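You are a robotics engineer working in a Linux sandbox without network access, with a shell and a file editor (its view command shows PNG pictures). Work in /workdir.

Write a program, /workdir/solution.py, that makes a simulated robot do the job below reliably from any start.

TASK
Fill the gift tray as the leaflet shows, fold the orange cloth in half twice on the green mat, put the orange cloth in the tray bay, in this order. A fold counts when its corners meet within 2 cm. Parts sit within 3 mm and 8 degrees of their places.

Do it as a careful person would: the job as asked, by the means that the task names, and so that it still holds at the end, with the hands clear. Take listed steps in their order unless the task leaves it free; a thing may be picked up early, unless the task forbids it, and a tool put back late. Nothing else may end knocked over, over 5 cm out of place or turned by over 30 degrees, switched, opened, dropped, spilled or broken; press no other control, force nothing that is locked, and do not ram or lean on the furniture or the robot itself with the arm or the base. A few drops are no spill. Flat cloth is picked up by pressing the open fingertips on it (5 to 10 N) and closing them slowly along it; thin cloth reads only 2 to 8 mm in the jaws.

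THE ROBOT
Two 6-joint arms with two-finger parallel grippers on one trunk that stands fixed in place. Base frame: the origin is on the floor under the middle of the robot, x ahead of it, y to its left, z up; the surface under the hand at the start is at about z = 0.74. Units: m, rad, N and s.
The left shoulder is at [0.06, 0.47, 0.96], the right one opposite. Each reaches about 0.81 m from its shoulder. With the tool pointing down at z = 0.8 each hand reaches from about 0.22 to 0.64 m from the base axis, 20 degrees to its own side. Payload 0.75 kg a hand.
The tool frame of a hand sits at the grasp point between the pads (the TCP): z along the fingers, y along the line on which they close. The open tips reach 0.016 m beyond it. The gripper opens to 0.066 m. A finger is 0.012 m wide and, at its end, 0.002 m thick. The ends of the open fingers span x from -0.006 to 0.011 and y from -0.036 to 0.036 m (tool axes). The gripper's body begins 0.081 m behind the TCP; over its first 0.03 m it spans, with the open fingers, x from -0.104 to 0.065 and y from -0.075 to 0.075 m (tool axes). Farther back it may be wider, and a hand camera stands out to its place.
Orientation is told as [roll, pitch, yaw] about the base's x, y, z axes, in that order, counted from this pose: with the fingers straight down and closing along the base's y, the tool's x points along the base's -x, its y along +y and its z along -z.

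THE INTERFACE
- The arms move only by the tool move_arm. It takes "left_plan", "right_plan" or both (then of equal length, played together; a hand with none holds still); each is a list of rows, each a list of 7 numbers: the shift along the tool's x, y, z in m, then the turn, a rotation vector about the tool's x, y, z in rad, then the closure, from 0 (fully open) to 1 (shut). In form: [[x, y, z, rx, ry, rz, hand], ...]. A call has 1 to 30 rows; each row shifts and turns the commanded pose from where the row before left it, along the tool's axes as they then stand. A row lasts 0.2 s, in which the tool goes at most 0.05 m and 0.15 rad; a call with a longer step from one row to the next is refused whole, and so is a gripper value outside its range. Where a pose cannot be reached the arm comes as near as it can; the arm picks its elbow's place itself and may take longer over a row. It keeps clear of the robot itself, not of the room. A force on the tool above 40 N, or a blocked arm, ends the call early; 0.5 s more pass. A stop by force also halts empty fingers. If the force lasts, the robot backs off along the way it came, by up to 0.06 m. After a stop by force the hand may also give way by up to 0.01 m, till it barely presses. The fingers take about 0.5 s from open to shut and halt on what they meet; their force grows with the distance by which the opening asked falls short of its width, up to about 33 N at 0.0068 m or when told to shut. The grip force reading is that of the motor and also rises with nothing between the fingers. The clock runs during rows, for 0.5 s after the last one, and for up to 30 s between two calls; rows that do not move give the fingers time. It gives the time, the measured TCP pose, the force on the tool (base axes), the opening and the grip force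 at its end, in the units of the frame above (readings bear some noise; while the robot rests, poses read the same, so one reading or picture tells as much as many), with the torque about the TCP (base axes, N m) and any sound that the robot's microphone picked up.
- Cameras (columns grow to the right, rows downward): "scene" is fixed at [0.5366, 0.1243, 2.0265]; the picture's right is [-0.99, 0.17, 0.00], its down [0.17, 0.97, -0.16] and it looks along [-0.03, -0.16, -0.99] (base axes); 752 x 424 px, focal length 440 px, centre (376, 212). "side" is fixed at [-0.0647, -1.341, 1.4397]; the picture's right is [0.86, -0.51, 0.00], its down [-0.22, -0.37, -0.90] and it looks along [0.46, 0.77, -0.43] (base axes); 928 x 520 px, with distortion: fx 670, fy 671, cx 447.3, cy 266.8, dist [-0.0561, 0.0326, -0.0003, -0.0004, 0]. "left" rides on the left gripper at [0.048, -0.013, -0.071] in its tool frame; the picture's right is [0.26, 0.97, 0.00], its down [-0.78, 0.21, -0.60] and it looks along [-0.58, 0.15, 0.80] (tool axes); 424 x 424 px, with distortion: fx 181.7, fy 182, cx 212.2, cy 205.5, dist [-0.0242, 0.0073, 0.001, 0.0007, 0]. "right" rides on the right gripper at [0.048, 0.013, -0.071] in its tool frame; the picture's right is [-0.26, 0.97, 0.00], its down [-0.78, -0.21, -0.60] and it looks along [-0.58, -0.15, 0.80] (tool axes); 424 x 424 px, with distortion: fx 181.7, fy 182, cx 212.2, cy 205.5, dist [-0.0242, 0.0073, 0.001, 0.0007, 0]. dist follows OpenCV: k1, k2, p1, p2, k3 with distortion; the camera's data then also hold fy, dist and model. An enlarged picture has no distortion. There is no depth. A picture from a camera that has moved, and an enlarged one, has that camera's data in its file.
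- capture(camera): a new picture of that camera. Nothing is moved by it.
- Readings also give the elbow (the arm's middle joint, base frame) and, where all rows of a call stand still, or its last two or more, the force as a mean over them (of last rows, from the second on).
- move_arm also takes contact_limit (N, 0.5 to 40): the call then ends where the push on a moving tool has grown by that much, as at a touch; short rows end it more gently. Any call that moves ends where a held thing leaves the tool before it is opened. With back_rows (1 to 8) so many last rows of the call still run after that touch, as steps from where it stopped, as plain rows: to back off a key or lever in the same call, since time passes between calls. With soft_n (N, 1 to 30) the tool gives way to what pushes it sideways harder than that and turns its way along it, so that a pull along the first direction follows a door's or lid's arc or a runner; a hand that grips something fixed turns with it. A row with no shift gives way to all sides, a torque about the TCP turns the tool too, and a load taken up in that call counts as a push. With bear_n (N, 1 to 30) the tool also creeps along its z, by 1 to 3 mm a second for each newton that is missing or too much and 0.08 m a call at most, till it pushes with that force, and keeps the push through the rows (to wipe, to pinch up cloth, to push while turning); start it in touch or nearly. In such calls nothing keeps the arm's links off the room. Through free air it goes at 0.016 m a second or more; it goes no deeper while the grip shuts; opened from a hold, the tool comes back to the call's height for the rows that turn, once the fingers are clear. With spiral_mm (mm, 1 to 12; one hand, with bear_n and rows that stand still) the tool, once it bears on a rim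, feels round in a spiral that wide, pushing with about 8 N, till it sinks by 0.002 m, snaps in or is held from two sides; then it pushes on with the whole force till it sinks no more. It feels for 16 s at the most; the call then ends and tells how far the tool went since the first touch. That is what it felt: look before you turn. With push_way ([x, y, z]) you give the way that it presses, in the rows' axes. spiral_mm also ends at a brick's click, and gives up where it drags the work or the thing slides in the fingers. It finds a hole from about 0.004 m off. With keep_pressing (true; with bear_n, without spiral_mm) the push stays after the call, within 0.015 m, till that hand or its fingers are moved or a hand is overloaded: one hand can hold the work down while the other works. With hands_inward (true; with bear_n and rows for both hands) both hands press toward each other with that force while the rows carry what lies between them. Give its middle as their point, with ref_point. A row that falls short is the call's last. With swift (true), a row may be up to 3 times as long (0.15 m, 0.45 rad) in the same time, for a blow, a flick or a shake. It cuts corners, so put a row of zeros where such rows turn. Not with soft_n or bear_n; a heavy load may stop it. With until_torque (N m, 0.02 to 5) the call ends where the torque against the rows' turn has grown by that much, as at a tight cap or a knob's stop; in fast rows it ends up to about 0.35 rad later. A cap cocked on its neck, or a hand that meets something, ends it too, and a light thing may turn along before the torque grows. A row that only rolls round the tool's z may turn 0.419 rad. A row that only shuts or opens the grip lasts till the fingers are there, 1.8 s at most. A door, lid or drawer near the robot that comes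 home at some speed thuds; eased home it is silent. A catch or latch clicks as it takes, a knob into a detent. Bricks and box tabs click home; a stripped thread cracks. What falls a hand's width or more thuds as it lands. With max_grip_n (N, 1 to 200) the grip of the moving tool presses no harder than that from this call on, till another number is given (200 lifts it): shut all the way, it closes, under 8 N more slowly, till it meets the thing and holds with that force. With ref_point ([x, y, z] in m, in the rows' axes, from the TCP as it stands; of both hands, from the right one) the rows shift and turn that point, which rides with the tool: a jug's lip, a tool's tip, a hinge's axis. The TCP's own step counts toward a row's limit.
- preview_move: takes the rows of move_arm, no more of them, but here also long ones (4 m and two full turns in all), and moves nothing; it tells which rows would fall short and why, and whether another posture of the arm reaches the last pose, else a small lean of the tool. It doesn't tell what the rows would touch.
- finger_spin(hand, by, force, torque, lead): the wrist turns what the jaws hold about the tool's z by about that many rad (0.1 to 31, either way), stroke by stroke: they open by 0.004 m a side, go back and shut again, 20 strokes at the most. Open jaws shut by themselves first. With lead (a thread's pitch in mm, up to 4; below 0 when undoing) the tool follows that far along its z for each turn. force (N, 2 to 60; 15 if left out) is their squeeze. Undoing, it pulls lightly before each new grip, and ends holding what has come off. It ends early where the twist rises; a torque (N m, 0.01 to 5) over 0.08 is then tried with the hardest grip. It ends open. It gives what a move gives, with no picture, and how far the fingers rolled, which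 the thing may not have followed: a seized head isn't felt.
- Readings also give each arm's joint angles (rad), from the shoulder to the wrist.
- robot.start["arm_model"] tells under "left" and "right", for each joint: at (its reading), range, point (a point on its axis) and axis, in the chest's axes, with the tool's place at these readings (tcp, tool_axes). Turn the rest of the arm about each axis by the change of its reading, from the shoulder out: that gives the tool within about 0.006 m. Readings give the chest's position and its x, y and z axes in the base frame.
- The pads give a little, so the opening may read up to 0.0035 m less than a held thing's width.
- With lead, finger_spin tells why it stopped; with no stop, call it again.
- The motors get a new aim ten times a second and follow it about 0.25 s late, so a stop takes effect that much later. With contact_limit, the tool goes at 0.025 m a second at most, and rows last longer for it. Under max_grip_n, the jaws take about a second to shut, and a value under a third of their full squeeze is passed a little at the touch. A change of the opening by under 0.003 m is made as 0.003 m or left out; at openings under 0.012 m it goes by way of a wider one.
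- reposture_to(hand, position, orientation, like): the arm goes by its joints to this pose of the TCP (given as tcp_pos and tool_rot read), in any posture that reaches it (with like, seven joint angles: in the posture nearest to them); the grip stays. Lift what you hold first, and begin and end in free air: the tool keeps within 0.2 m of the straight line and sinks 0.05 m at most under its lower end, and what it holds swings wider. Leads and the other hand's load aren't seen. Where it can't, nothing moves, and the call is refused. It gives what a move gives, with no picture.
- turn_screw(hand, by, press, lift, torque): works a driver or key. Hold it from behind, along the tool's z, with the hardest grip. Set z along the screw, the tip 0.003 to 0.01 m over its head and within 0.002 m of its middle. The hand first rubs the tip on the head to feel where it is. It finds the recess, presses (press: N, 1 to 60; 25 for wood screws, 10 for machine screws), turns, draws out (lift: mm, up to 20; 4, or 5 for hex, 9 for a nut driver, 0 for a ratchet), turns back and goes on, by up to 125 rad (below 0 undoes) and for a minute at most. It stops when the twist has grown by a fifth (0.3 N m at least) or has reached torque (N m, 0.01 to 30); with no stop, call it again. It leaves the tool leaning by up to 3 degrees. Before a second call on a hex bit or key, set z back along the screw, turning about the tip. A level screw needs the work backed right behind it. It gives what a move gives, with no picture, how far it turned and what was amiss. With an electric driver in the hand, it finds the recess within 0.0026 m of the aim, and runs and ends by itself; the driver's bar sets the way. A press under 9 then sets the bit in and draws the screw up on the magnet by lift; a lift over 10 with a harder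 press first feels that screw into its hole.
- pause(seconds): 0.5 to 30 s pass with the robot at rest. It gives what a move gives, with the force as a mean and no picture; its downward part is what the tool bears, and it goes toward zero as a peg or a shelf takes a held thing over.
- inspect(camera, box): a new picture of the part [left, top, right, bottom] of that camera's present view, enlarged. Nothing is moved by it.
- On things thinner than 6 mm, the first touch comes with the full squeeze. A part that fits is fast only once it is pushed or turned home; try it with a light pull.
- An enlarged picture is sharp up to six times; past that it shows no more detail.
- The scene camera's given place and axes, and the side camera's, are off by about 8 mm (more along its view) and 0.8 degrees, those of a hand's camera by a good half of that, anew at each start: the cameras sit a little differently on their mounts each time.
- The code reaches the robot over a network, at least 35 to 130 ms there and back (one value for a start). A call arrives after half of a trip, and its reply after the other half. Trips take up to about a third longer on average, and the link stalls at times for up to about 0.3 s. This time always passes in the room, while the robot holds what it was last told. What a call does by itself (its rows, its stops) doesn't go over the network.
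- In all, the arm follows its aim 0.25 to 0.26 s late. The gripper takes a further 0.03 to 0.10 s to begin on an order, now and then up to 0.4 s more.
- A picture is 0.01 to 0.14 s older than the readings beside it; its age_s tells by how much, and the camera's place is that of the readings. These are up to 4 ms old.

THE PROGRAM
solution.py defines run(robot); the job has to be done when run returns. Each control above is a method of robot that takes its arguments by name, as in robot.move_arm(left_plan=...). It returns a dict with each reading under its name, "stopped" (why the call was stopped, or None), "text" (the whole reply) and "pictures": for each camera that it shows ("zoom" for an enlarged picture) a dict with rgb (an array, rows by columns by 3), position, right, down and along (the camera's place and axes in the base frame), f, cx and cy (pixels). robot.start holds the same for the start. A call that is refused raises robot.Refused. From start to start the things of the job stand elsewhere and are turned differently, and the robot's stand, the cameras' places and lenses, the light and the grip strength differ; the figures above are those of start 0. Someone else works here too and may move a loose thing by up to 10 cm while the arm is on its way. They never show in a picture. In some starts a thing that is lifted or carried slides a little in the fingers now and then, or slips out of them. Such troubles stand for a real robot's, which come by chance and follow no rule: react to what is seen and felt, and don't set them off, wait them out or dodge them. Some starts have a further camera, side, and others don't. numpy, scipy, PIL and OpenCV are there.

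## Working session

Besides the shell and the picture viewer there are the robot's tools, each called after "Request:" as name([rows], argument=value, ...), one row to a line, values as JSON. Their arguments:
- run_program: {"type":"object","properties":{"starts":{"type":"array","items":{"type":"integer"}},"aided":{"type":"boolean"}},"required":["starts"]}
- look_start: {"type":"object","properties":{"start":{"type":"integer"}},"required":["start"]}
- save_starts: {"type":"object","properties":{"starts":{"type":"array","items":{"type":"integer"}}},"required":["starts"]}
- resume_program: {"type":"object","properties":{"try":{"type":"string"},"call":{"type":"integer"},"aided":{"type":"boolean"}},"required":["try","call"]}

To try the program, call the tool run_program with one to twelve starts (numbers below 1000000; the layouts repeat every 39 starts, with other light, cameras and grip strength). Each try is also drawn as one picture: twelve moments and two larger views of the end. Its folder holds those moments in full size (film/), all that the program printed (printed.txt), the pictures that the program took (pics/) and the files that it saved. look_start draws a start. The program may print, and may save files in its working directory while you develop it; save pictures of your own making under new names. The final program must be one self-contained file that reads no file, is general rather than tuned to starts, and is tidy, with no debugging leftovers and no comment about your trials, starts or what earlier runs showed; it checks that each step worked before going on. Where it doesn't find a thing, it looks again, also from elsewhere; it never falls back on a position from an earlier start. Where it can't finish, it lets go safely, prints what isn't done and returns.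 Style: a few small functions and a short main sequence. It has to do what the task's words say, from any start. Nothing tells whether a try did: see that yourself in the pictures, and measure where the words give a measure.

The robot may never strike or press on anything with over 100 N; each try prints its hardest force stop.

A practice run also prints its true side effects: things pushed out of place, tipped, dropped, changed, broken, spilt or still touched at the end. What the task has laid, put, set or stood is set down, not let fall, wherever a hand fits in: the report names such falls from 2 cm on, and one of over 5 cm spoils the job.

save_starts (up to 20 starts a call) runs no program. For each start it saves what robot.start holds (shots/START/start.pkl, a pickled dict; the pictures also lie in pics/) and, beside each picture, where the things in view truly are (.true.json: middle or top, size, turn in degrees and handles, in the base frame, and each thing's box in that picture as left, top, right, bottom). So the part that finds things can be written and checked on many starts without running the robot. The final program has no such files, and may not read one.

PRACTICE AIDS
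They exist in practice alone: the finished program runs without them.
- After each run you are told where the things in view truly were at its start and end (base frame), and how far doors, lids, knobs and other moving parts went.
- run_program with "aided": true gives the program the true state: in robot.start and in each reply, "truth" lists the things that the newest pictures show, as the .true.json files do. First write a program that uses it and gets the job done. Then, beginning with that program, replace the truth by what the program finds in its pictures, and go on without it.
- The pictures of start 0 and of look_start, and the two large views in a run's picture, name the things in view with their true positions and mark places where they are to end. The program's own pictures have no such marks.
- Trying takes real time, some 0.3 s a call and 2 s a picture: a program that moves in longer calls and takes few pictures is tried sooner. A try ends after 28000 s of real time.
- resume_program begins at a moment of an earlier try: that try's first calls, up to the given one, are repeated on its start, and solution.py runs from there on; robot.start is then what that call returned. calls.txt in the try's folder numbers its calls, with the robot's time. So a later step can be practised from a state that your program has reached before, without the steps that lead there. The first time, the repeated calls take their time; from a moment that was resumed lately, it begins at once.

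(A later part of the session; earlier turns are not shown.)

View /workdir/tmp/a.png

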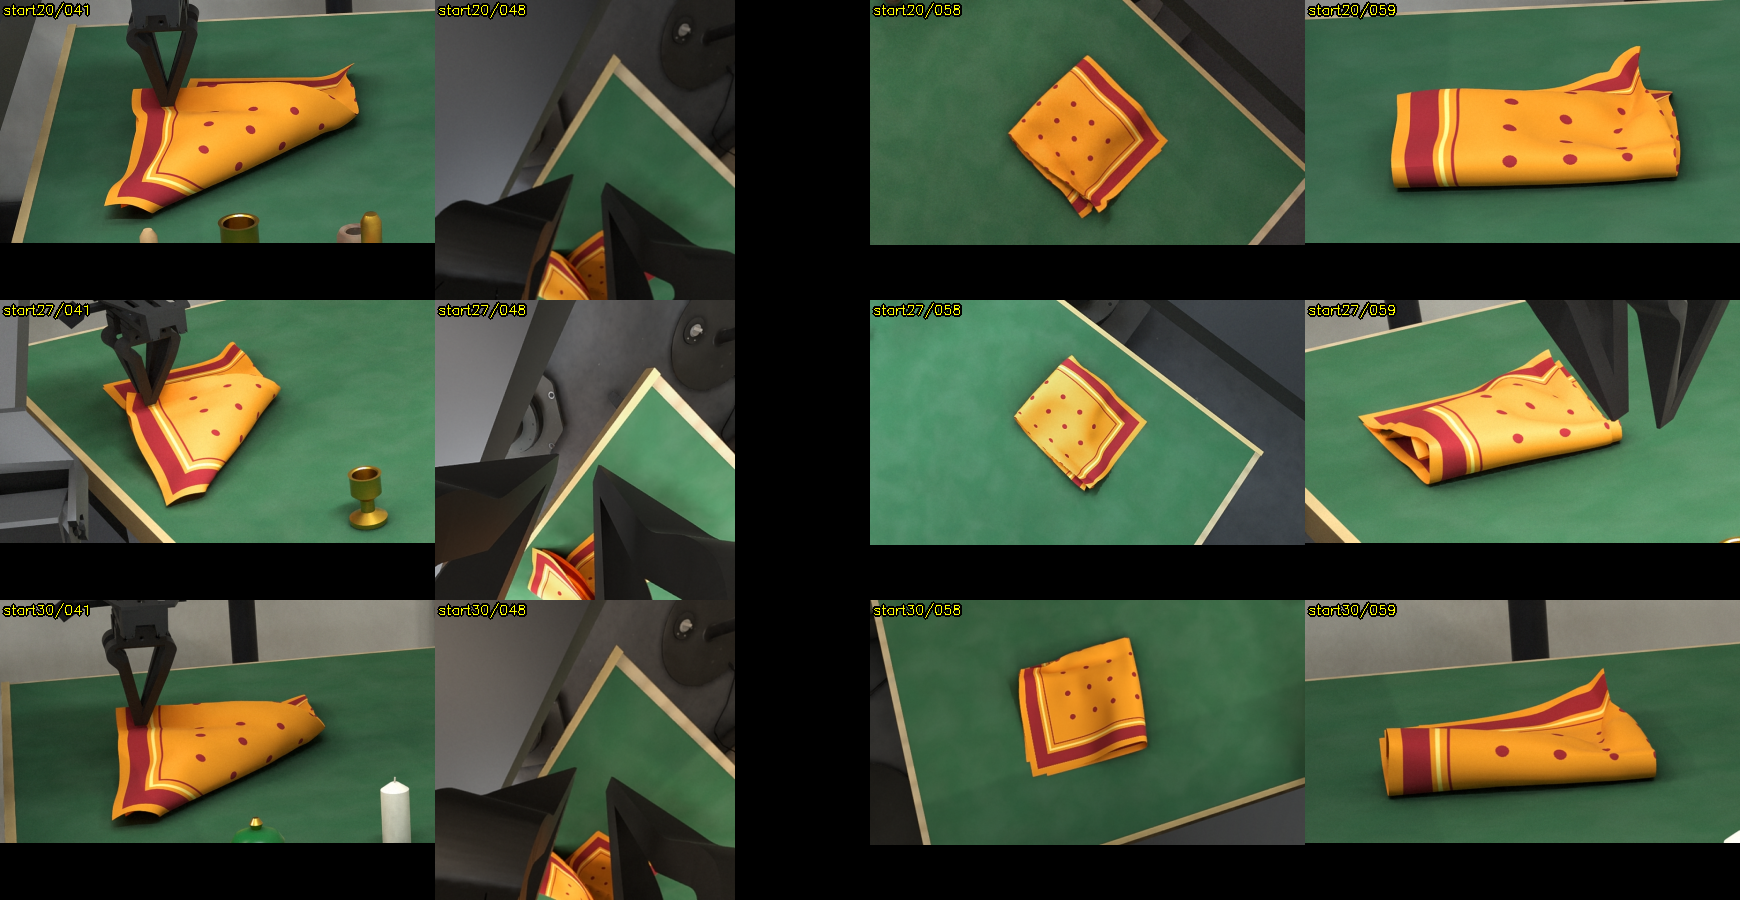

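```bash
cd /workdir; ls; cat src/a_geom.py
```

```text
__pycache__
an1.py
an2.py
an3.py
base.py
dev.py
fit1.py
fit2.py
last.py
mk.sh
mk2.sh
pics
rs.sh
runs
sh.py
shots
solution.py
src
stack.py
start0
tmp
tools_sheet.py
x1.py
x10r.py
x11r.py
x12r.py
x13r.py
x14r.py
x15r.py
x16r.py
x17r.py
x18.py
x18r.py
x19r.py
x2.py
x20.py
x20r.py
x21.py
x21r.py
x22.py
x23.py
x24.py
x25.py
x26.py
x27.py
x2r.py
x3r.py
x4r.py
x5r.py
x6r.py
x7r.py
x8.py
x8r.py
x9r.py
xbase.py
xr.py
import cv2
import numpy as np
from scipy.ndimage import gaussian_filter, map_coordinates
from scipy.spatial.transform import Rotation

TABLE = 0.74
UP = np.array([0.0, 0.0, 1.0])
MM = 0.001
DEG = np.pi / 180

# Half length, half width, wall, rim height and floor height of the tray.
TRAY_X, TRAY_Y, WALL, RIM, FLOOR = 0.153, 0.122, 0.006, 0.024, 0.005
BAY_X, BLOCK_X, WELL_X, WELL_FLOOR = -0.031, 0.085, 0.116, 0.012
# The leaflet's row of wells from left to right: (y on the tray, radius).
WELLS = {"stand": (0.094, 0.0147), "blue jar": (0.053, 0.0197), "bell": (0.0023, 0.0227),
         "green jar": (-0.046, 0.0197), "candlestick": (-0.092, 0.0177)}

# Profiles of the turned parts as (radius, height) in mm.
JAR = [(16.2, 0), (18, 1.8), (18, 32), (16.5, 37.5), (12, 42), (2.6, 44.5), (4.3, 47), (1.7, 51)]
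PROFILES = {
    "stand": [(11.2, 0), (13, 2), (13, 30), (11.3, 34)],
    "blue jar": JAR,
    "green jar": JAR,
    "bell": [(20, 0), (21, 1), (21, 2.5), (19, 6.5), (17.3, 14), (14.5, 29), (12, 34), (5.6, 38.5),
             (6.7, 50), (6.7, 74), (4, 79)],
    "candlestick": [(15, 0), (16, 1), (16, 3.5), (5.6, 9), (5.6, 22), (13, 27), (13, 43), (14, 45), (14, 46)],
    "candle": [(9, 0), (10, 1), (10, 45.5), (1.5, 51)],
    "stick": [(5, 0), (6, 1), (6, 30), (3, 36)],
}


# ---------------------------------------------------------------- poses

def pose(position=(0, 0, 0), rotvec=(0, 0, 0)):
    T = np.eye(4)
    T[:3, :3] = cv2.Rodrigues(np.array(rotvec, float))[0]
    T[:3, 3] = position
    return T


def nudge(v):
    """The pose of a six-vector: a shift and a rotation vector."""
    return pose(v[:3], v[3:])


def six(T):
    return np.r_[T[:3, 3], Rotation.from_matrix(T[:3, :3]).as_rotvec()]


def inv(T):
    out = np.eye(4)
    out[:3, :3] = T[:3, :3].T
    out[:3, 3] = -T[:3, 3] @ T[:3, :3]
    return out


def carry(T, points):
    return np.asarray(points) @ T[:3, :3].T + T[:3, 3]


def unit(v):
    return v / np.maximum(np.linalg.norm(v, axis=-1, keepdims=True), 1e-12)


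def tool_pose(position, yaw=0.0, tilt=0.0, roll=0.0):
    """Fingers down, the camera's side facing away from yaw, the tips leaning toward yaw by tilt."""
    T = np.eye(4)
    T[:3, :3] = Rotation.from_euler("xyz", [roll, -tilt, yaw]).as_matrix() @ np.diag([-1.0, 1, -1])
    T[:3, 3] = position
    return T


def circle(radius, z, n=48):
    a = np.linspace(0, 2 * np.pi, n + 1)
    return np.c_[radius * np.cos(a), radius * np.sin(a), np.full(n + 1, z)]


# ---------------------------------------------------------------- pictures

class View:
    """One picture with its lens; stated is the camera's pose as the robot tells it."""

    def __init__(self, picture):
        self.rgb = np.asarray(picture["rgb"])
        self.size = np.array(self.rgb.shape[1::-1])
        self.focal = np.array([picture["f"], picture.get("fy", picture["f"])])
        self.centre = np.array([picture["cx"], picture["cy"]])
        self.dist = np.array(picture.get("dist", np.zeros(5)), float)
        self.stated = pose(picture["position"])
        axes = np.column_stack([picture[k] for k in ("right", "down", "along")])
        self.stated[:3, :3] = Rotation.from_matrix(axes).as_matrix()
        self.smooth = cv2.GaussianBlur(self.rgb.astype(np.float32), (0, 0), 0.7)

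    def project(self, points):
        """Pixels of points in the camera's frame."""
        xy = np.clip(points[..., :2] / np.maximum(points[..., 2:], 1e-3), -3, 3)
        x, y = xy[..., 0], xy[..., 1]
        k1, k2, p1, p2, k3 = self.dist
        r = x * x + y * y
        bent = xy * (1 + r * (k1 + r * (k2 + r * k3)))[..., None]
        bent += np.stack([2 * p1 * x * y + p2 * (r + 2 * x * x), p1 * (r + 2 * y * y) + 2 * p2 * x * y], -1)
        return self.centre + self.focal * bent

    def shows(self, pixels, margin=2):
        return ((pixels > margin) & (pixels < self.size - margin)).all(-1)

    def colours(self, pixels):
        at = [pixels[..., 1] - 0.5, pixels[..., 0] - 0.5]
        return np.stack([map_coordinates(self.smooth[..., c], at, order=1, mode="nearest") for c in range(3)], -1)

    def edge_profiles(self, pixels, normals, contrast, offsets):
        """Along each normal: how surely the wanted kind of edge is there (0 to 1), and how steep it is."""
        line = pixels[:, None] + offsets[None, :, None] * normals[:, None]
        inner, outer = self.colours(line - normals[:, None]), self.colours(line + normals[:, None])
        change = np.log(inner + 12) - np.log(outer + 12)
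        light = change.mean(-1)
        any_hue = np.sqrt(((change - light[..., None]) ** 2).sum(-1) * 2 + 0.05 * light ** 2)
        strength = np.where(contrast.any(1)[:, None], (change * contrast[:, None]).sum(-1), any_hue)
        sure = np.clip((strength - 0.05) / 0.17, 0, 1) * self.shows(line)
        return sure, np.linalg.norm(inner - outer, axis=-1)


# ---------------------------------------------------------------- models of what is seen

# How the log colour falls across an edge, from its left to its right as seen from outside the body.
ANY, WARM, PALE, DARK, HOLLOW = (0, 0, 0), (1, -1, 0), (-1, 1, 0), (-0.3, -0.3, -0.3), (-1.6, 0, 0)


def chain(points, contrast):
    """Rows (start, end, contrast) for the edges along a line of points."""
    points = np.asarray(points, float)
    return np.c_[points[:-1], points[1:], np.tile(contrast, (len(points) - 1, 1))]


def ray_points(eye, points, axis, levels):
    """Where the rays from eye through the points cross the levels, and how far along that is."""
    way = points - eye
    t = (levels[None] - eye[axis]) / np.where(abs(way[:, axis]) < 1e-9, 1e-9, way[:, axis])[:, None]
    return eye + t[..., None] * way[:, None], t


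class Part:
    """A turned part. It stands on a level or rides in a hand; its numbers are kept under its name."""

    def __init__(self, name):
        self.name, self.keys = name, [name]
        self.radii, self.heights = np.array(PROFILES[name], float).T * MM
        self.radius, self.height = self.radii.max(), self.heights[-1]
        self.levels = np.unique(np.r_[self.heights, np.arange(0, self.height, 0.002)])
        self.hand = None

    def pose(self, state):
        own = nudge(np.r_[state[self.name], 0])
        return own if self.hand is None else self.hand.true(state) @ self.seat @ own

    def edges(self, eye):
        rows = [chain(circle(r, z), ANY) for r, z in zip(self.radii, self.heights)]
        heading, away = np.arctan2(eye[1], eye[0]), max(np.hypot(*eye[:2]), 1e-6)
        for i, slope in enumerate(np.diff(self.radii) / np.diff(self.heights)):
            grazing = (self.radii[i] + slope * (eye[2] - self.heights[i])) / away
            for a in (heading + np.arccos(grazing) * np.array([-1, 1]) if abs(grazing) < 1 else []):
                r, z = self.radii[i:i + 2], self.heights[i:i + 2]
                rows.append(chain(np.c_[r * np.cos(a), r * np.sin(a), z], ANY))
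        rows = np.vstack(rows)
        return rows[~self.hides(eye, (rows[:, :3] + rows[:, 3:6]) / 2, -0.15 * MM, np.inf)]

    def hides(self, eye, points, margin=0.001, reach=1.0):
        at, t = ray_points(eye, points, 2, self.levels)
        inside = np.hypot(at[..., 0], at[..., 1]) < np.interp(self.levels, self.heights, self.radii) + margin
        return (inside & (t > 0) & (t < reach)).any(1)


class Tray:
    keys = ["tray"]

    def pose(self, state):
        x, y, yaw = state["tray"]
        return pose((x, y, TABLE), UP * yaw)

    def edges(self, eye):
        rows = [chain(circle(r, RIM) + (WELL_X, y, 0), HOLLOW) for y, r in WELLS.values()]
        for out in np.array([(1.0, 0, 0), (0, 1, 0), (-1, 0, 0), (0, -1, 0)]):
            along = np.cross(UP, out)
            half, length = abs(out) @ (TRAY_X, TRAY_Y, 0), abs(along) @ (TRAY_X, TRAY_Y, 0)
            line = np.linspace(-1, 1, 31)[:, None] * along * (length - 0.012)
            outer, inner = line + out * half, line[::-1] + out * (half - WALL)
            outer[:, 2] = RIM if eye @ out < half else 0
            inner[:, 2] = np.where((eye @ out > half - WALL) | (inner[:, 0] > BLOCK_X), RIM, FLOOR)
            rows += [chain(outer, WARM), chain(inner, PALE)]
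        rows = np.vstack(rows)
        low = (rows[:, 2] == FLOOR) | (rows[:, 5] == FLOOR)
        crossing = ray_points(eye, rows[:, :3], 2, np.array([RIM]))[0][:, 0]
        in_bay = (abs(crossing[:, :2] - (BAY_X, 0)) < TRAY_Y - WALL).all(1)
        return rows[~low | (in_bay & (rows[:, 2] == rows[:, 5]))]

    def hides(self, eye, points):
        at = ray_points(eye, points, 2, np.array([RIM]))[0][:, 0]
        return (points[:, 2] < RIM + MM) & (abs(at[:, :2]) < (TRAY_X + MM, TRAY_Y + MM)).all(1)


class Oblong:
    """A flat rectangle on the table, with the numbers x, y, yaw and its two half sides."""
    CORNERS = np.array([(-1.0, 1, 0), (-1, -1, 0), (1, -1, 0), (1, 1, 0)])

    def __init__(self, name, contrast, height):
        self.keys, self.height = [name], height
        self.rows = np.vstack([chain(np.linspace(a, b, 40), contrast)
                               for a, b in zip(self.CORNERS, np.roll(self.CORNERS, -1, 0))])

    def pose(self, state):
        x, y, yaw, a, b = state[self.keys[0]]
        return pose((x, y, TABLE + self.height), UP * yaw) @ np.diag([a, b, 1, 1])

    def edges(self, eye):
        return self.rows


def in_fingers(points, opening, margin):
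    """Which points of the tool's frame lie within margin of a finger."""
    x, y, z = points[..., 0], abs(points[..., 1]) - opening / 2, points[..., 2]
    levels = [-0.081, -0.045, -0.028, -0.015, 0.0175]
    return ((z < 0.0175 + margin) & (z > -0.081)
            & (x > np.interp(z, levels, [-0.026, -0.023, -0.017, -0.0125, -0.0015]) - margin)
            & (x < np.interp(z, levels, [0.026, 0.025, 0.019, 0.015, 0.0085]) + margin)
            & (y > np.interp(z, levels, [0.002, 0.005, 0.004, 0.003, 0.0]) - margin)
            & (y < np.interp(z, levels, [0.042, 0.042, 0.031, 0.015, 0.002]) + margin))


class Fingers:
    """The two fingers as the hand's own camera sees them."""
    keys = []
    OUTLINE = np.array([(15.1, 14.6, -15), (8.4, 0.65, 17.7), (-1.4, 0.1, 16.4), (-21.2, 5.5, -40)]) * MM

    def __init__(self, hand):
        self.hand = hand

    def pose(self, state):
        return self.hand.true(state)

    def edges(self, eye):
        line = self.OUTLINE + (0, self.hand.opening / 2, 0)
        return np.vstack([chain(line, DARK), chain(line[::-1] * (1, -1, 1), DARK)])

    def hides(self, eye, points):
        at, t = ray_points(eye, points, 2, np.arange(-0.064, 0.0185, 0.0015))
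        lean = in_fingers(at, self.hand.opening, 0.0012) & (t > 0) & (t < 1)
        return lean.any(1) | (points[:, 2] < eye[2] + 0.01)


# ---------------------------------------------------------------- fitting models to pictures

class Belief(dict):
    """Named groups of numbers with their joint covariance, updated picture by picture."""

    def __init__(self):
        super().__init__()
        self.slots, self.cov = {}, np.zeros((0, 0))

    def reset(self, name, mean, sigma):
        if name not in self.slots:
            self.slots[name] = len(self.cov) + np.arange(len(sigma))
            self.cov = np.pad(self.cov, (0, len(sigma)))
        slot = self.slots[name]
        self[name] = np.zeros(len(slot)) + mean
        self.cov[slot] = self.cov[:, slot] = 0
        self.cov[slot, slot] = np.square(sigma)

    def loosen(self, name, sigma):
        self.cov[self.slots[name], self.slots[name]] += np.square(sigma)

    def fade(self, name, kept, sigma):
        """Lets numbers drift back toward zero, with sigma as their spread when all is forgotten."""
        slot = self.slots[name]
        self[name] = self[name] * kept
        self.cov[slot] *= kept
        self.cov[:, slot] *= kept
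        self.loosen(name, sigma * np.sqrt(1 - kept ** 2))

    def sigma(self, name):
        return np.sqrt(np.diag(self.cov)[self.slots[name]])

    def modes(self, names):
        """Columns by which all numbers move for independent unit errors in the named ones."""
        rows = np.concatenate([self.slots[n] for n in dict.fromkeys(names)])
        root = np.linalg.cholesky(self.cov[np.ix_(rows, rows)] + 1e-14 * np.eye(len(rows)))
        return np.linalg.solve(root, self.cov[rows]).T

    def shifted(self, change):
        return {name: self[name] + change[slot] for name, slot in self.slots.items()}


class Outline:
    """Points along the visible edges of some bodies, and how their pixels move with the modes."""

    def __init__(self, view, camera, bodies, covers, belief, modes, e):
        def placed(e):
            state = belief.shifted(modes @ e)
            to_camera = inv(camera.pose(state))
            return [to_camera @ b.pose(state) for b in bodies]

        state = belief.shifted(modes @ e)
        here = placed(e)
        others = np.array([placed(e + 1e-3 * step) for step in np.eye(len(e))])
        blocks = [(b, inv(b.pose(state)) @ camera.pose(state)) for b in covers]
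        columns = []
        for i, (body, T) in enumerate(zip(bodies, here)):
            points, tangents, contrast = self.sample(view, body.edges(inv(T)[:3, 3]), T)
            seen = view.shows(view.project(carry(T, points)), 4)
            for cover, to_cover in blocks:
                if cover is not body:
                    seen[seen] = ~cover.hides(to_cover[:3, 3], carry(to_cover @ T, points[seen]))
            points, tangents, contrast = points[seen], tangents[seen], contrast[seen]
            pixels = view.project(carry(T, points))
            along = unit(view.project(carry(T, points + 1e-5 * tangents)) - pixels)
            moved = view.project(np.einsum("kij,nj->nki", others[:, i, :3], np.c_[points, np.ones(len(points))]))
            columns.append((pixels, along[:, ::-1] * (-1, 1), contrast, (moved - pixels[:, None]) / 1e-3,
                            np.full(len(points), i)))
        self.pixels, self.normals, self.contrast, motion, self.owner = map(np.concatenate, zip(*columns))
        self.slopes = np.einsum("nki,ni->nk", motion, self.normals)
        self.counts = np.bincount(self.owner, minlength=len(bodies))

    @staticmethod
    def sample(view, rows, T):
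        ends = carry(T, rows[:, :6].reshape(-1, 2, 3))
        pixels = view.project(ends)
        useful = (ends[..., 2] > 0.01).all(1) & view.shows(pixels, -view.size.min() / 2).any(1)
        rows, lengths = rows[useful], np.linalg.norm(pixels[useful, 1] - pixels[useful, 0], axis=1)
        total = np.r_[0, np.cumsum(lengths)]
        at = np.interp(np.arange(1, total[-1], max(2.5, total[-1] / 400)), total, np.arange(len(total)))
        rows, way = rows[at.astype(int)], rows[at.astype(int), 3:6] - rows[at.astype(int), :3]
        return rows[:, :3] + (at % 1)[:, None] * way, unit(way), rows[:, 6:]


def coarse_match(view, outline, e, spread, rng):
    """The best of many random tries round e, drawn ever closer. Gives it and the spread left."""
    reach = int(np.clip(3.5 * np.sqrt((outline.slopes ** 2).sum(1).max()) * spread, 5, 70))
    sure, _ = view.edge_profiles(outline.pixels, outline.normals, outline.contrast, np.arange(-reach, reach + 1.0))
    weights = 1 / np.sqrt(outline.counts[outline.owner] + 30)
    sure = np.pad(sure * weights[:, None], ((0, 0), (1, 1)))
    best, root = np.zeros(len(e)), np.eye(len(e)) * spread
    for _ in range(6):
        tries = best + rng.standard_normal((1200, len(e))) @ root
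        blur = max(0.3 * np.sqrt(((outline.slopes @ root.T) ** 2).sum(1).mean()), 0.7)
        soft = gaussian_filter(sure, (0, blur), mode="constant") * np.sqrt(1 + (blur / 1.2) ** 2)
        columns = np.clip(np.rint(tries @ outline.slopes.T).astype(int) + reach + 1, 0, 2 * reach + 2)
        score = 3 * np.minimum(soft, weights[:, None])[np.arange(len(sure)), columns].sum(1)
        elite = tries[np.argsort(score - 0.5 * ((e + tries) ** 2).sum(1))[-60:]]
        best = elite.mean(0)
        root = np.linalg.cholesky(np.cov(elite.T) + 0.15 * root.T @ root).T
    return e + best


def fine_match(view, outline, e, reach):
    """One robust step toward the nearest edges. Gives e, its information, and which points lie on edges."""
    offsets = np.arange(-reach - 0.5, reach + 0.6, 0.5)
    sure, steep = view.edge_profiles(outline.pixels, outline.normals, outline.contrast, offsets)
    peak = np.zeros(steep.shape, bool)
    peak[:, 1:-1] = (steep[:, 1:-1] >= steep[:, :-2]) & (steep[:, 1:-1] > steep[:, 2:])
    merit = peak * sure * steep ** 0.5 * np.exp(-0.5 * (offsets / reach) ** 2)
    rows, k = np.arange(len(merit)), merit.argmax(1).clip(1, len(offsets) - 2)
    a, b, c = steep[rows, k - 1], steep[rows, k], steep[rows, k + 1]
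    found = offsets[k] + 0.25 * np.clip((a - c) / np.minimum(a - 2 * b + c, -1e-6), -1, 1)
    trust = (merit[rows, k] > 0) * sure[rows, k] / (0.6 ** 2 * (1 + outline.counts[outline.owner] / 25))
    step = np.zeros(len(e))
    for scale in np.geomspace(reach, max(0.6, reach / 4), 5):
        weighted = outline.slopes.T * trust / (1 + ((found - outline.slopes @ step) / scale) ** 2)
        information = np.eye(len(e)) + weighted @ outline.slopes
        step = np.linalg.solve(information, weighted @ found - e)
    return e + step, information, (trust > 0) & (sure[rows, k] > 0.3) & (abs(found - outline.slopes @ step) < 1.5)


class Fit:
    """Matches bodies to a view. support tells the share of each outline that lies on edges; keep() adopts it."""

    def __init__(self, belief, view, camera, bodies, covers=()):
        self.belief, self.modes = belief, belief.modes(camera.keys + [k for b in bodies for k in b.keys])
        self.e, self.information = np.zeros(self.modes.shape[1]), np.eye(self.modes.shape[1])
        self.support, self.counts = dict.fromkeys(bodies, 0.0), dict.fromkeys(bodies, 0)
        rng = np.random.default_rng(0)
        for spread, reach in ((1.2, 0), (0.4, 0), (0, 5), (0, 3), (0, 2)):
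            self.outline = outline = Outline(view, camera, bodies, covers, belief, self.modes, self.e)
            if len(outline.pixels) < 8:
                return
            if reach:
                self.e, self.information, self.on_edge = fine_match(view, outline, self.e, reach)
            elif np.sqrt((outline.slopes ** 2).sum(1).mean()) * spread > 1.5:
                self.e = coarse_match(view, outline, self.e, spread, rng)
        hits = np.bincount(outline.owner, self.on_edge, len(bodies))
        self.support = dict(zip(bodies, hits / np.maximum(outline.counts, 1)))
        self.counts = dict(zip(bodies, outline.counts))

    def state(self):
        return self.belief.shifted(self.modes @ self.e)

    def keep(self):
        self.belief.update(self.state())
        self.belief.cov -= self.modes @ (np.eye(len(self.e)) - np.linalg.inv(self.information)) @ self.modes.T
```

```bash
cd /workdir; cat src/b_arm.py; cat xbase.py; cat rs.sh mk2.sh sh.py
```

```text
# ---------------------------------------------------------------- arms

JOINTS = [0, 1, 3, 4, 5, 6]
# Half the way by which each joint's command can move before friction lets the joint follow.
PLAY = np.array([0.15, 0.62, 0.42, 0.28, 0.3, 0.22]) * DEG
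SAG = np.array([0.0007] * 3 + [0.2 * DEG] * 3)
JAWS, TIPS, REACH = 0.066, 0.017, 0.597


def between(start, goal, step=0.03, turn=0.1, count=1):
    """Poses along the straight way from start to goal."""
    change = six(inv(start) @ goal)
    count = int(max(count, np.ceil(np.linalg.norm(change[:3]) / step), np.ceil(np.linalg.norm(change[3:]) / turn)))
    return [start @ nudge(change * (i + 1) / count) for i in range(count)]


def shifted(T, by):
    return pose(by) @ T


class Arm:
    """One arm with its hand and camera. Goals are true poses; the belief holds how the readings err."""

    def __init__(self, robot, belief, side):
        self.robot, self.belief, self.side = robot, belief, side
        model, chest = robot.start["arm_model"][side], np.array(robot.start["chest position"])
        self.rest, self.limits = np.array(model["at"])[JOINTS], np.array(model["range"])[JOINTS]
        self.pivots, self.axes = np.array(model["point"])[JOINTS] + chest, unit(np.array(model["axis"])[JOINTS])
        self.home = pose(model["tcp"] + chest, Rotation.from_matrix(np.transpose(model["tool_axes"])).as_rotvec())
        self.shoulder = self.pivots[1]
        self.keys = [f"{side} {what}" for what in ("joints", "tool", "sag", "mount")]
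        belief.reset(self.keys[0], 0, np.array([1, 1, 1, 2.5, 2.5, 2.5]) * DEG)
        belief.reset(self.keys[1], 0, [0.002] * 3 + [0.4 * DEG] * 3)
        belief.reset(self.keys[2], 0, SAG)
        belief.reset(self.keys[3], 0, [0.005] * 3 + [0.4 * DEG] * 3)
        self.q, self.slack, self.closure = self.rest, np.zeros(6), 0.0
        self.read(robot.start)
        self.aim = self.q
        self.mount = inv(self.forward(self.q)[0]) @ View(robot.start["pictures"][side]).stated

    def forward(self, q):
        """The tool's pose and Jacobian at these joint angles."""
        T, pivots, axes = np.eye(4), [], []
        for pivot, axis, angle in zip(self.pivots, self.axes, q - self.rest):
            pivots.append(carry(T, pivot))
            axes.append(T[:3, :3] @ axis)
            turn = pose(rotvec=axis * angle)
            turn[:3, 3] = pivot - turn[:3, :3] @ pivot
            T = T @ turn
        T = T @ self.home
        return T, np.hstack([np.cross(axes, T[:3, 3] - pivots), axes]).T

    def solve(self, goal, q):
        for _ in range(25):
            T, J = self.forward(q)
            miss = np.r_[goal[:3, 3] - T[:3, 3], cv2.Rodrigues(goal[:3, :3] @ T[:3, :3].T)[0].ravel()]
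            if abs(miss).max() < 1e-5:
                break
            step = np.linalg.solve(J.T @ J + 1e-6 * np.eye(6), J.T @ miss)
            q = np.clip(q + step / max(1, abs(step).max() / 0.4), *self.limits.T)
        return q

    def wrist(self, T):
        return carry(T @ inv(self.home), self.pivots[4])

    def stretch(self, T):
        """How far the wrist is from the shoulder with the tool at T."""
        return np.linalg.norm(self.wrist(T) - self.shoulder)

    def true(self, state=None):
        joints, tool, sag, _ = ((state or self.belief)[k] for k in self.keys)
        return self.forward(self.q + joints)[0] @ nudge(tool + sag)

    def pose(self, state):
        """Where the hand's camera truly is."""
        return self.true(state) @ self.mount @ nudge(state[self.keys[3]])

    def read(self, reply):
        roll, pitch, yaw = reply[f"{self.side}_tool_rot"]
        self.arrive(tool_pose(reply[f"{self.side}_tcp_pos"], yaw, -pitch, roll),
                    np.array(reply[f"{self.side}_joint angles"])[JOINTS])
        self.opening = reply[f"{self.side}_grip_width"]
        self.force = np.array(reply[f"{self.side}_contact_force"])

    def arrive(self, reading, near):
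        before, self.q = self.q, self.solve(reading, near)
        self.belief.fade(self.keys[2], np.exp(-np.linalg.norm(self.q - before) / 0.7), SAG)
        return self.q - before

    def look(self, box=None):
        if box is None:
            view = View(self.robot.capture(camera=self.side)["pictures"][self.side])
        else:
            view = View(self.robot.inspect(camera=self.side, box=[int(v) for v in box])["pictures"]["zoom"])
        self.arrive(view.stated @ inv(self.mount), self.q)
        return view

    def rows(self, path, closures):
        """Rows that lead the true tool along the path, each joint's command ahead by its play."""
        joints, tool, sag, _ = (self.belief[k] for k in self.keys)
        q, aim, rows = self.q, self.forward(self.aim)[0], []
        bias = self.aim - self.q - self.slack
        for goal, closure in zip(path, np.broadcast_to(closures, len(path))):
            goal = goal @ inv(nudge(tool + sag))
            goal = shifted(goal, -max(self.stretch(goal) - REACH, 0) * unit(self.wrist(goal) - self.shoulder))
            before, q = q, self.solve(goal, q + joints) - joints
            self.slack = np.clip(self.slack + 6 * (q - before), -PLAY, PLAY)
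            self.aim = q + bias + self.slack
            row = six(inv(aim) @ self.forward(self.aim)[0])
            row /= max(1, np.linalg.norm(row[:3]) / 0.049, np.linalg.norm(row[3:]) / 0.148)
            aim = aim @ nudge(row)
            rows.append([*map(float, row), float(closure)])
        self.aim, self.closure = self.solve(aim, self.aim), rows[-1][6]
        return rows

    def still(self, closures):
        """Rows that only work the jaws."""
        self.closure = float(closures[-1])
        return [[0.0] * 6 + [float(c)] for c in closures]

    def play(self, rows, **options):
        return play({self: rows}, **options)

    def go(self, goal, closure=None, step=0.03, **options):
        path = between(self.true(), goal, step)
        return self.play(self.rows(path, self.closure if closure is None else closure), **options)

    def settle(self, goal, within=0.0005, tries=5):
        """Small steps till the tool rests at the goal."""
        for _ in range(tries):
            miss = six(inv(goal) @ self.true())
            if np.linalg.norm(miss[:3]) < within and np.linalg.norm(miss[3:]) < 0.4 * DEG:
                break
            self.go(goal)


def play(plans, **options):
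    """Plays the rows of one or both arms. Gives why they were stopped, if they were."""
    arms = list(plans)
    for first in range(0, len(plans[arms[0]]), 30):
        reply = arms[0].robot.move_arm(**{f"{a.side}_plan": plans[a][first:first + 30] for a in arms}, **options)
        for arm in arms:
            arm.read(reply)
            arm.reply = reply
            if reply["stopped"] or "bear_n" in options:
                arm.aim, arm.slack = arm.q, np.zeros(6)
        if reply["stopped"]:
            break
    return reply["stopped"]


class Overhead:
    """The fixed camera above the table."""
    keys = ["scene"]

    def __init__(self, robot, belief):
        self.robot, self.first = robot, View(robot.start["pictures"]["scene"])
        belief.reset("scene", 0, [0.008, 0.008, 0.016] + [0.8 * DEG] * 3)

    def pose(self, state):
        return self.first.stated @ nudge(state["scene"])

    def look(self, box=None):
        if box is None:
            return View(self.robot.capture(camera="scene")["pictures"]["scene"])
        return View(self.robot.inspect(camera="scene", box=[int(v) for v in box])["pictures"]["zoom"])


def box_round(view, camera, points, margin=4):
    """The part of the camera's view that holds these points."""
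    pixels = view.project(carry(inv(camera), points))
    low = np.clip(pixels.min(0) - margin, 0, view.size - 24)
    return np.r_[low, np.clip(pixels.max(0) + margin, low + 24, view.size)]

LAYOUTS=[[0.4, 0.147], [0.484, 0.206], [0.407, 0.073], [0.448, 0.125], [0.451, 0.258], [0.451, 0.092], [0.452, 0.245], [0.491, 0.099], [0.426, 0.134], [0.429, 0.229], [0.398, 0.139], [0.433, 0.137], [0.423, 0.176], [0.431, 0.154], [0.413, 0.159], [0.448, 0.077], [0.434, 0.256], [0.441, 0.24], [0.438, 0.14], [0.402, 0.143], [0.436, 0.045], [0.483, 0.07], [0.458, 0.154], [0.424, 0.258], [0.406, 0.128], [0.396, 0.109], [0.529, 0.063], [0.486, 0.018], [0.423, 0.163], [0.423, 0.166], [0.439, 0.009], [0.408, 0.159], [0.452, 0.218], [0.42, 0.234], [0.406, 0.141], [0.467, 0.124], [0.47, 0.129], [0.453, 0.147], [0.429, 0.117]]

import time,pickle
np.set_printoptions(suppress=True,linewidth=200)
NAMES={'incense stand':'stand','blue powder jar':'blue jar','brass bell':'bell','green powder jar':'green jar','brass candlestick':'candlestick','white candle':'candle','stubby incense stick':'stick'}
def draw(view,fit,scale=1):
    im=cv2.resize(view.rgb[:,:,::-1],None,fx=scale,fy=scale,interpolation=cv2.INTER_CUBIC)
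    ok=getattr(fit,'on_edge',np.zeros(len(fit.outline.pixels),bool))
    for u,o in zip(fit.outline.pixels,ok): cv2.circle(im,tuple(((u*scale-.5)*16).astype(int)),12,(255,255,0) if o else (255,0,255),-1,cv2.LINE_AA,4)
    return im
class Counted:
    def __init__(s,robot,start=None,n=0): s._r=robot;s.start=start or robot.start;s.n=n;s.Refused=robot.Refused
    def __getattr__(s,k):
        f=getattr(s._r,k)
        def g(**kw):
            s.n+=1;return f(**kw)
        return g
def slim(st):
    out={k:v for k,v in st.items() if k!='pictures'}
    out['pictures']={c:{**p,'rgb':p['rgb'].shape} for c,p in st['pictures'].items()}
    return out
def resumed(robot):
    import base64,zlib
    d=pickle.loads(zlib.decompress(base64.b64decode(CP)));st=d['start']
    for p in st['pictures'].values(): p['rgb']=np.zeros(p['rgb'],np.uint8)
    x=X(Counted(robot,st,d['n']),False)
    x.b.update(d['b']);x.b.slots,x.b.cov=d['slots'],d['cov'];x.v=d['v']
    for a in(x.l,x.r): a.__dict__.update(d[a.side])
    return x
class X:
    def cp(s,tag=''):
        d=dict(start=slim(s.robot.start),n=s.robot.n,b=dict(s.b),slots=s.b.slots,cov=s.b.cov,v=s.v)
        for a in(s.l,s.r): d[a.side]={k:getattr(a,k) for k in('q','aim','slack','closure','opening')}
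        pickle.dump(d,open('cp_%d.pkl'%s.robot.n,'wb'));print('checkpoint',tag,s.robot.n)
    def __init__(s,robot,fresh=True):
        if fresh: robot=Counted(robot)
        s.v={};s.robot=robot;s.b=Belief();s.l,s.r=Arm(robot,s.b,'left'),Arm(robot,s.b,'right');s.top=Overhead(robot,s.b)
        s.T=T={t['name']:t for t in robot.start['truth']};s.n=0
        c=T['orange cloth'];s.C=C=np.array(c['own_corners']);s.id=int(np.argmin(np.linalg.norm(np.array(LAYOUTS)-c['centre'][:2],axis=1)))
        u=(C[2]+C[3]-C[0]-C[1])/2;v=(C[0]+C[3]-C[1]-C[2])/2
        s.b.reset('cloth',[*C.mean(0)[:2],np.arctan2(u[1],u[0]),np.linalg.norm(u)/2,np.linalg.norm(v)/2],[.0005,.0005,.002,.001,.001])
        s.b.reset('mat',[*T['green mat']['top'][:2],0,.34,.54],[.0005,.0005,.001,.001,.001])
        s.b.reset('tray',[*T['red-lined gift tray']['centre'][:2],0],[.0004,.0004,.001])
        s.cloth,s.mat,s.tray=Oblong('cloth',WARM,.001),Oblong('mat',PALE,0),Tray()
        for a in(s.l,s.r)*fresh:
            f=Fingers(a);F=Fit(s.b,View(robot.start['pictures'][a.side]),a,[f]);F.keep()
    def calib(s,a,bodies=None,quiet=False):
        v=a.look();f=Fingers(a);before=a.true()
        F=Fit(s.b,v,a,bodies or [s.cloth,s.mat,s.tray],[f,s.tray]);F.keep();d=six(inv(before)@a.true())
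        quiet or print(' calib',a.side,' '.join('%.1f(%d)'%(F.support[x],F.counts[x]) for x in F.support),'moved',(d[:3]*1e3).round(1),(d[3:]/DEG).round(2),'J',(s.b[a.keys[0]]/DEG).round(1))
        s.n+=1;cv2.imwrite('fit%02d.png'%s.n,draw(v,F))
    def truth(s,tag='',side=True):
        r=s.robot.capture(camera='scene');c=[t for t in r['truth'] if t['name']=='orange cloth'][0];s.C=np.array(c['own_corners'])
        tag and print(tag,' '.join('%d,%d,%d'%tuple(p) for p in ((s.C-[0,0,.74])*1000).round()),'top %d'%((c['top_z']-.74)*1000),'open',c['lies_open'])
        return s.C
    def zoom(s,cam,P,r):
        v=View(s.robot.start['pictures'][cam]);P=np.array(P)
        s.robot.inspect(camera=cam,box=[int(x) for x in box_round(v,v.stated,P+r*np.array([(1,1,0),(1,-1,0),(-1,1,0),(-1,-1,0),(0,0,.7)]))])
    def show(s,a,tag,goal=None):
        T=a.true();e='' if goal is None else 'miss %s %s'%(((T[:3,3]-goal[:3,3])*1e3).round(1),(six(inv(goal)@T)[3:]/DEG).round(1))
        print(tag,a.side[0],'t=%.0f'%a.reply['time_s'],e or T[:3,3].round(3),'Fz',a.force[2],'w',a.opening,a.reply[a.side+'_gripper_force'],(a.reply['stopped'] or '')[:70])
#!/bin/bash
# usage: ./rs.sh runs/NNN_startS/cp_N.pkl 'python statements'
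printf 'def run(robot):\n    x=resumed(robot);l,r=x.l,x.r\n    %s\n' "$2" > xr.py
CP=$1 ./mk.sh x2.py x8.py x18.py x20.py x21.py x22.py x23.py x24.py x25.py x26.py x27.py xr.py
./mk.sh x2.py x8.py x18.py x20.py x21.py x22.py x23.py x24.py x25.py x26.py x27.py xr.py
import sys
from tools_sheet import *
run=sys.argv[1];h=int(sys.argv[2]);cols=int(sys.argv[3]);sel=sys.argv[4] if len(sys.argv)>4 else ':'
if run=='-': run=sorted(glob.glob('runs/*'))[-1][5:8]
fs=[]
for d in sorted(glob.glob(f'runs/{run}*')):
    z=sorted(glob.glob(d+'/pics/*zoom.png'))
    if ',' in sel: fs+=[z[i] for i in eval(sel) if -len(z)<=i<len(z)]
    else: fs+=eval('z[%s]'%sel)
ims=[]
for f in fs:
    i=cv2.imread(f);k=min(h/i.shape[0],1.45*h/i.shape[1]);ims.append(cv2.resize(i,None,fx=k,fy=k,interpolation=cv2.INTER_AREA))
sheet(ims,cols,'tmp/a.png',1,labels=[f[9:].replace('/pics','').replace('_zoom.png','') for f in fs]);print(len(fs))
```

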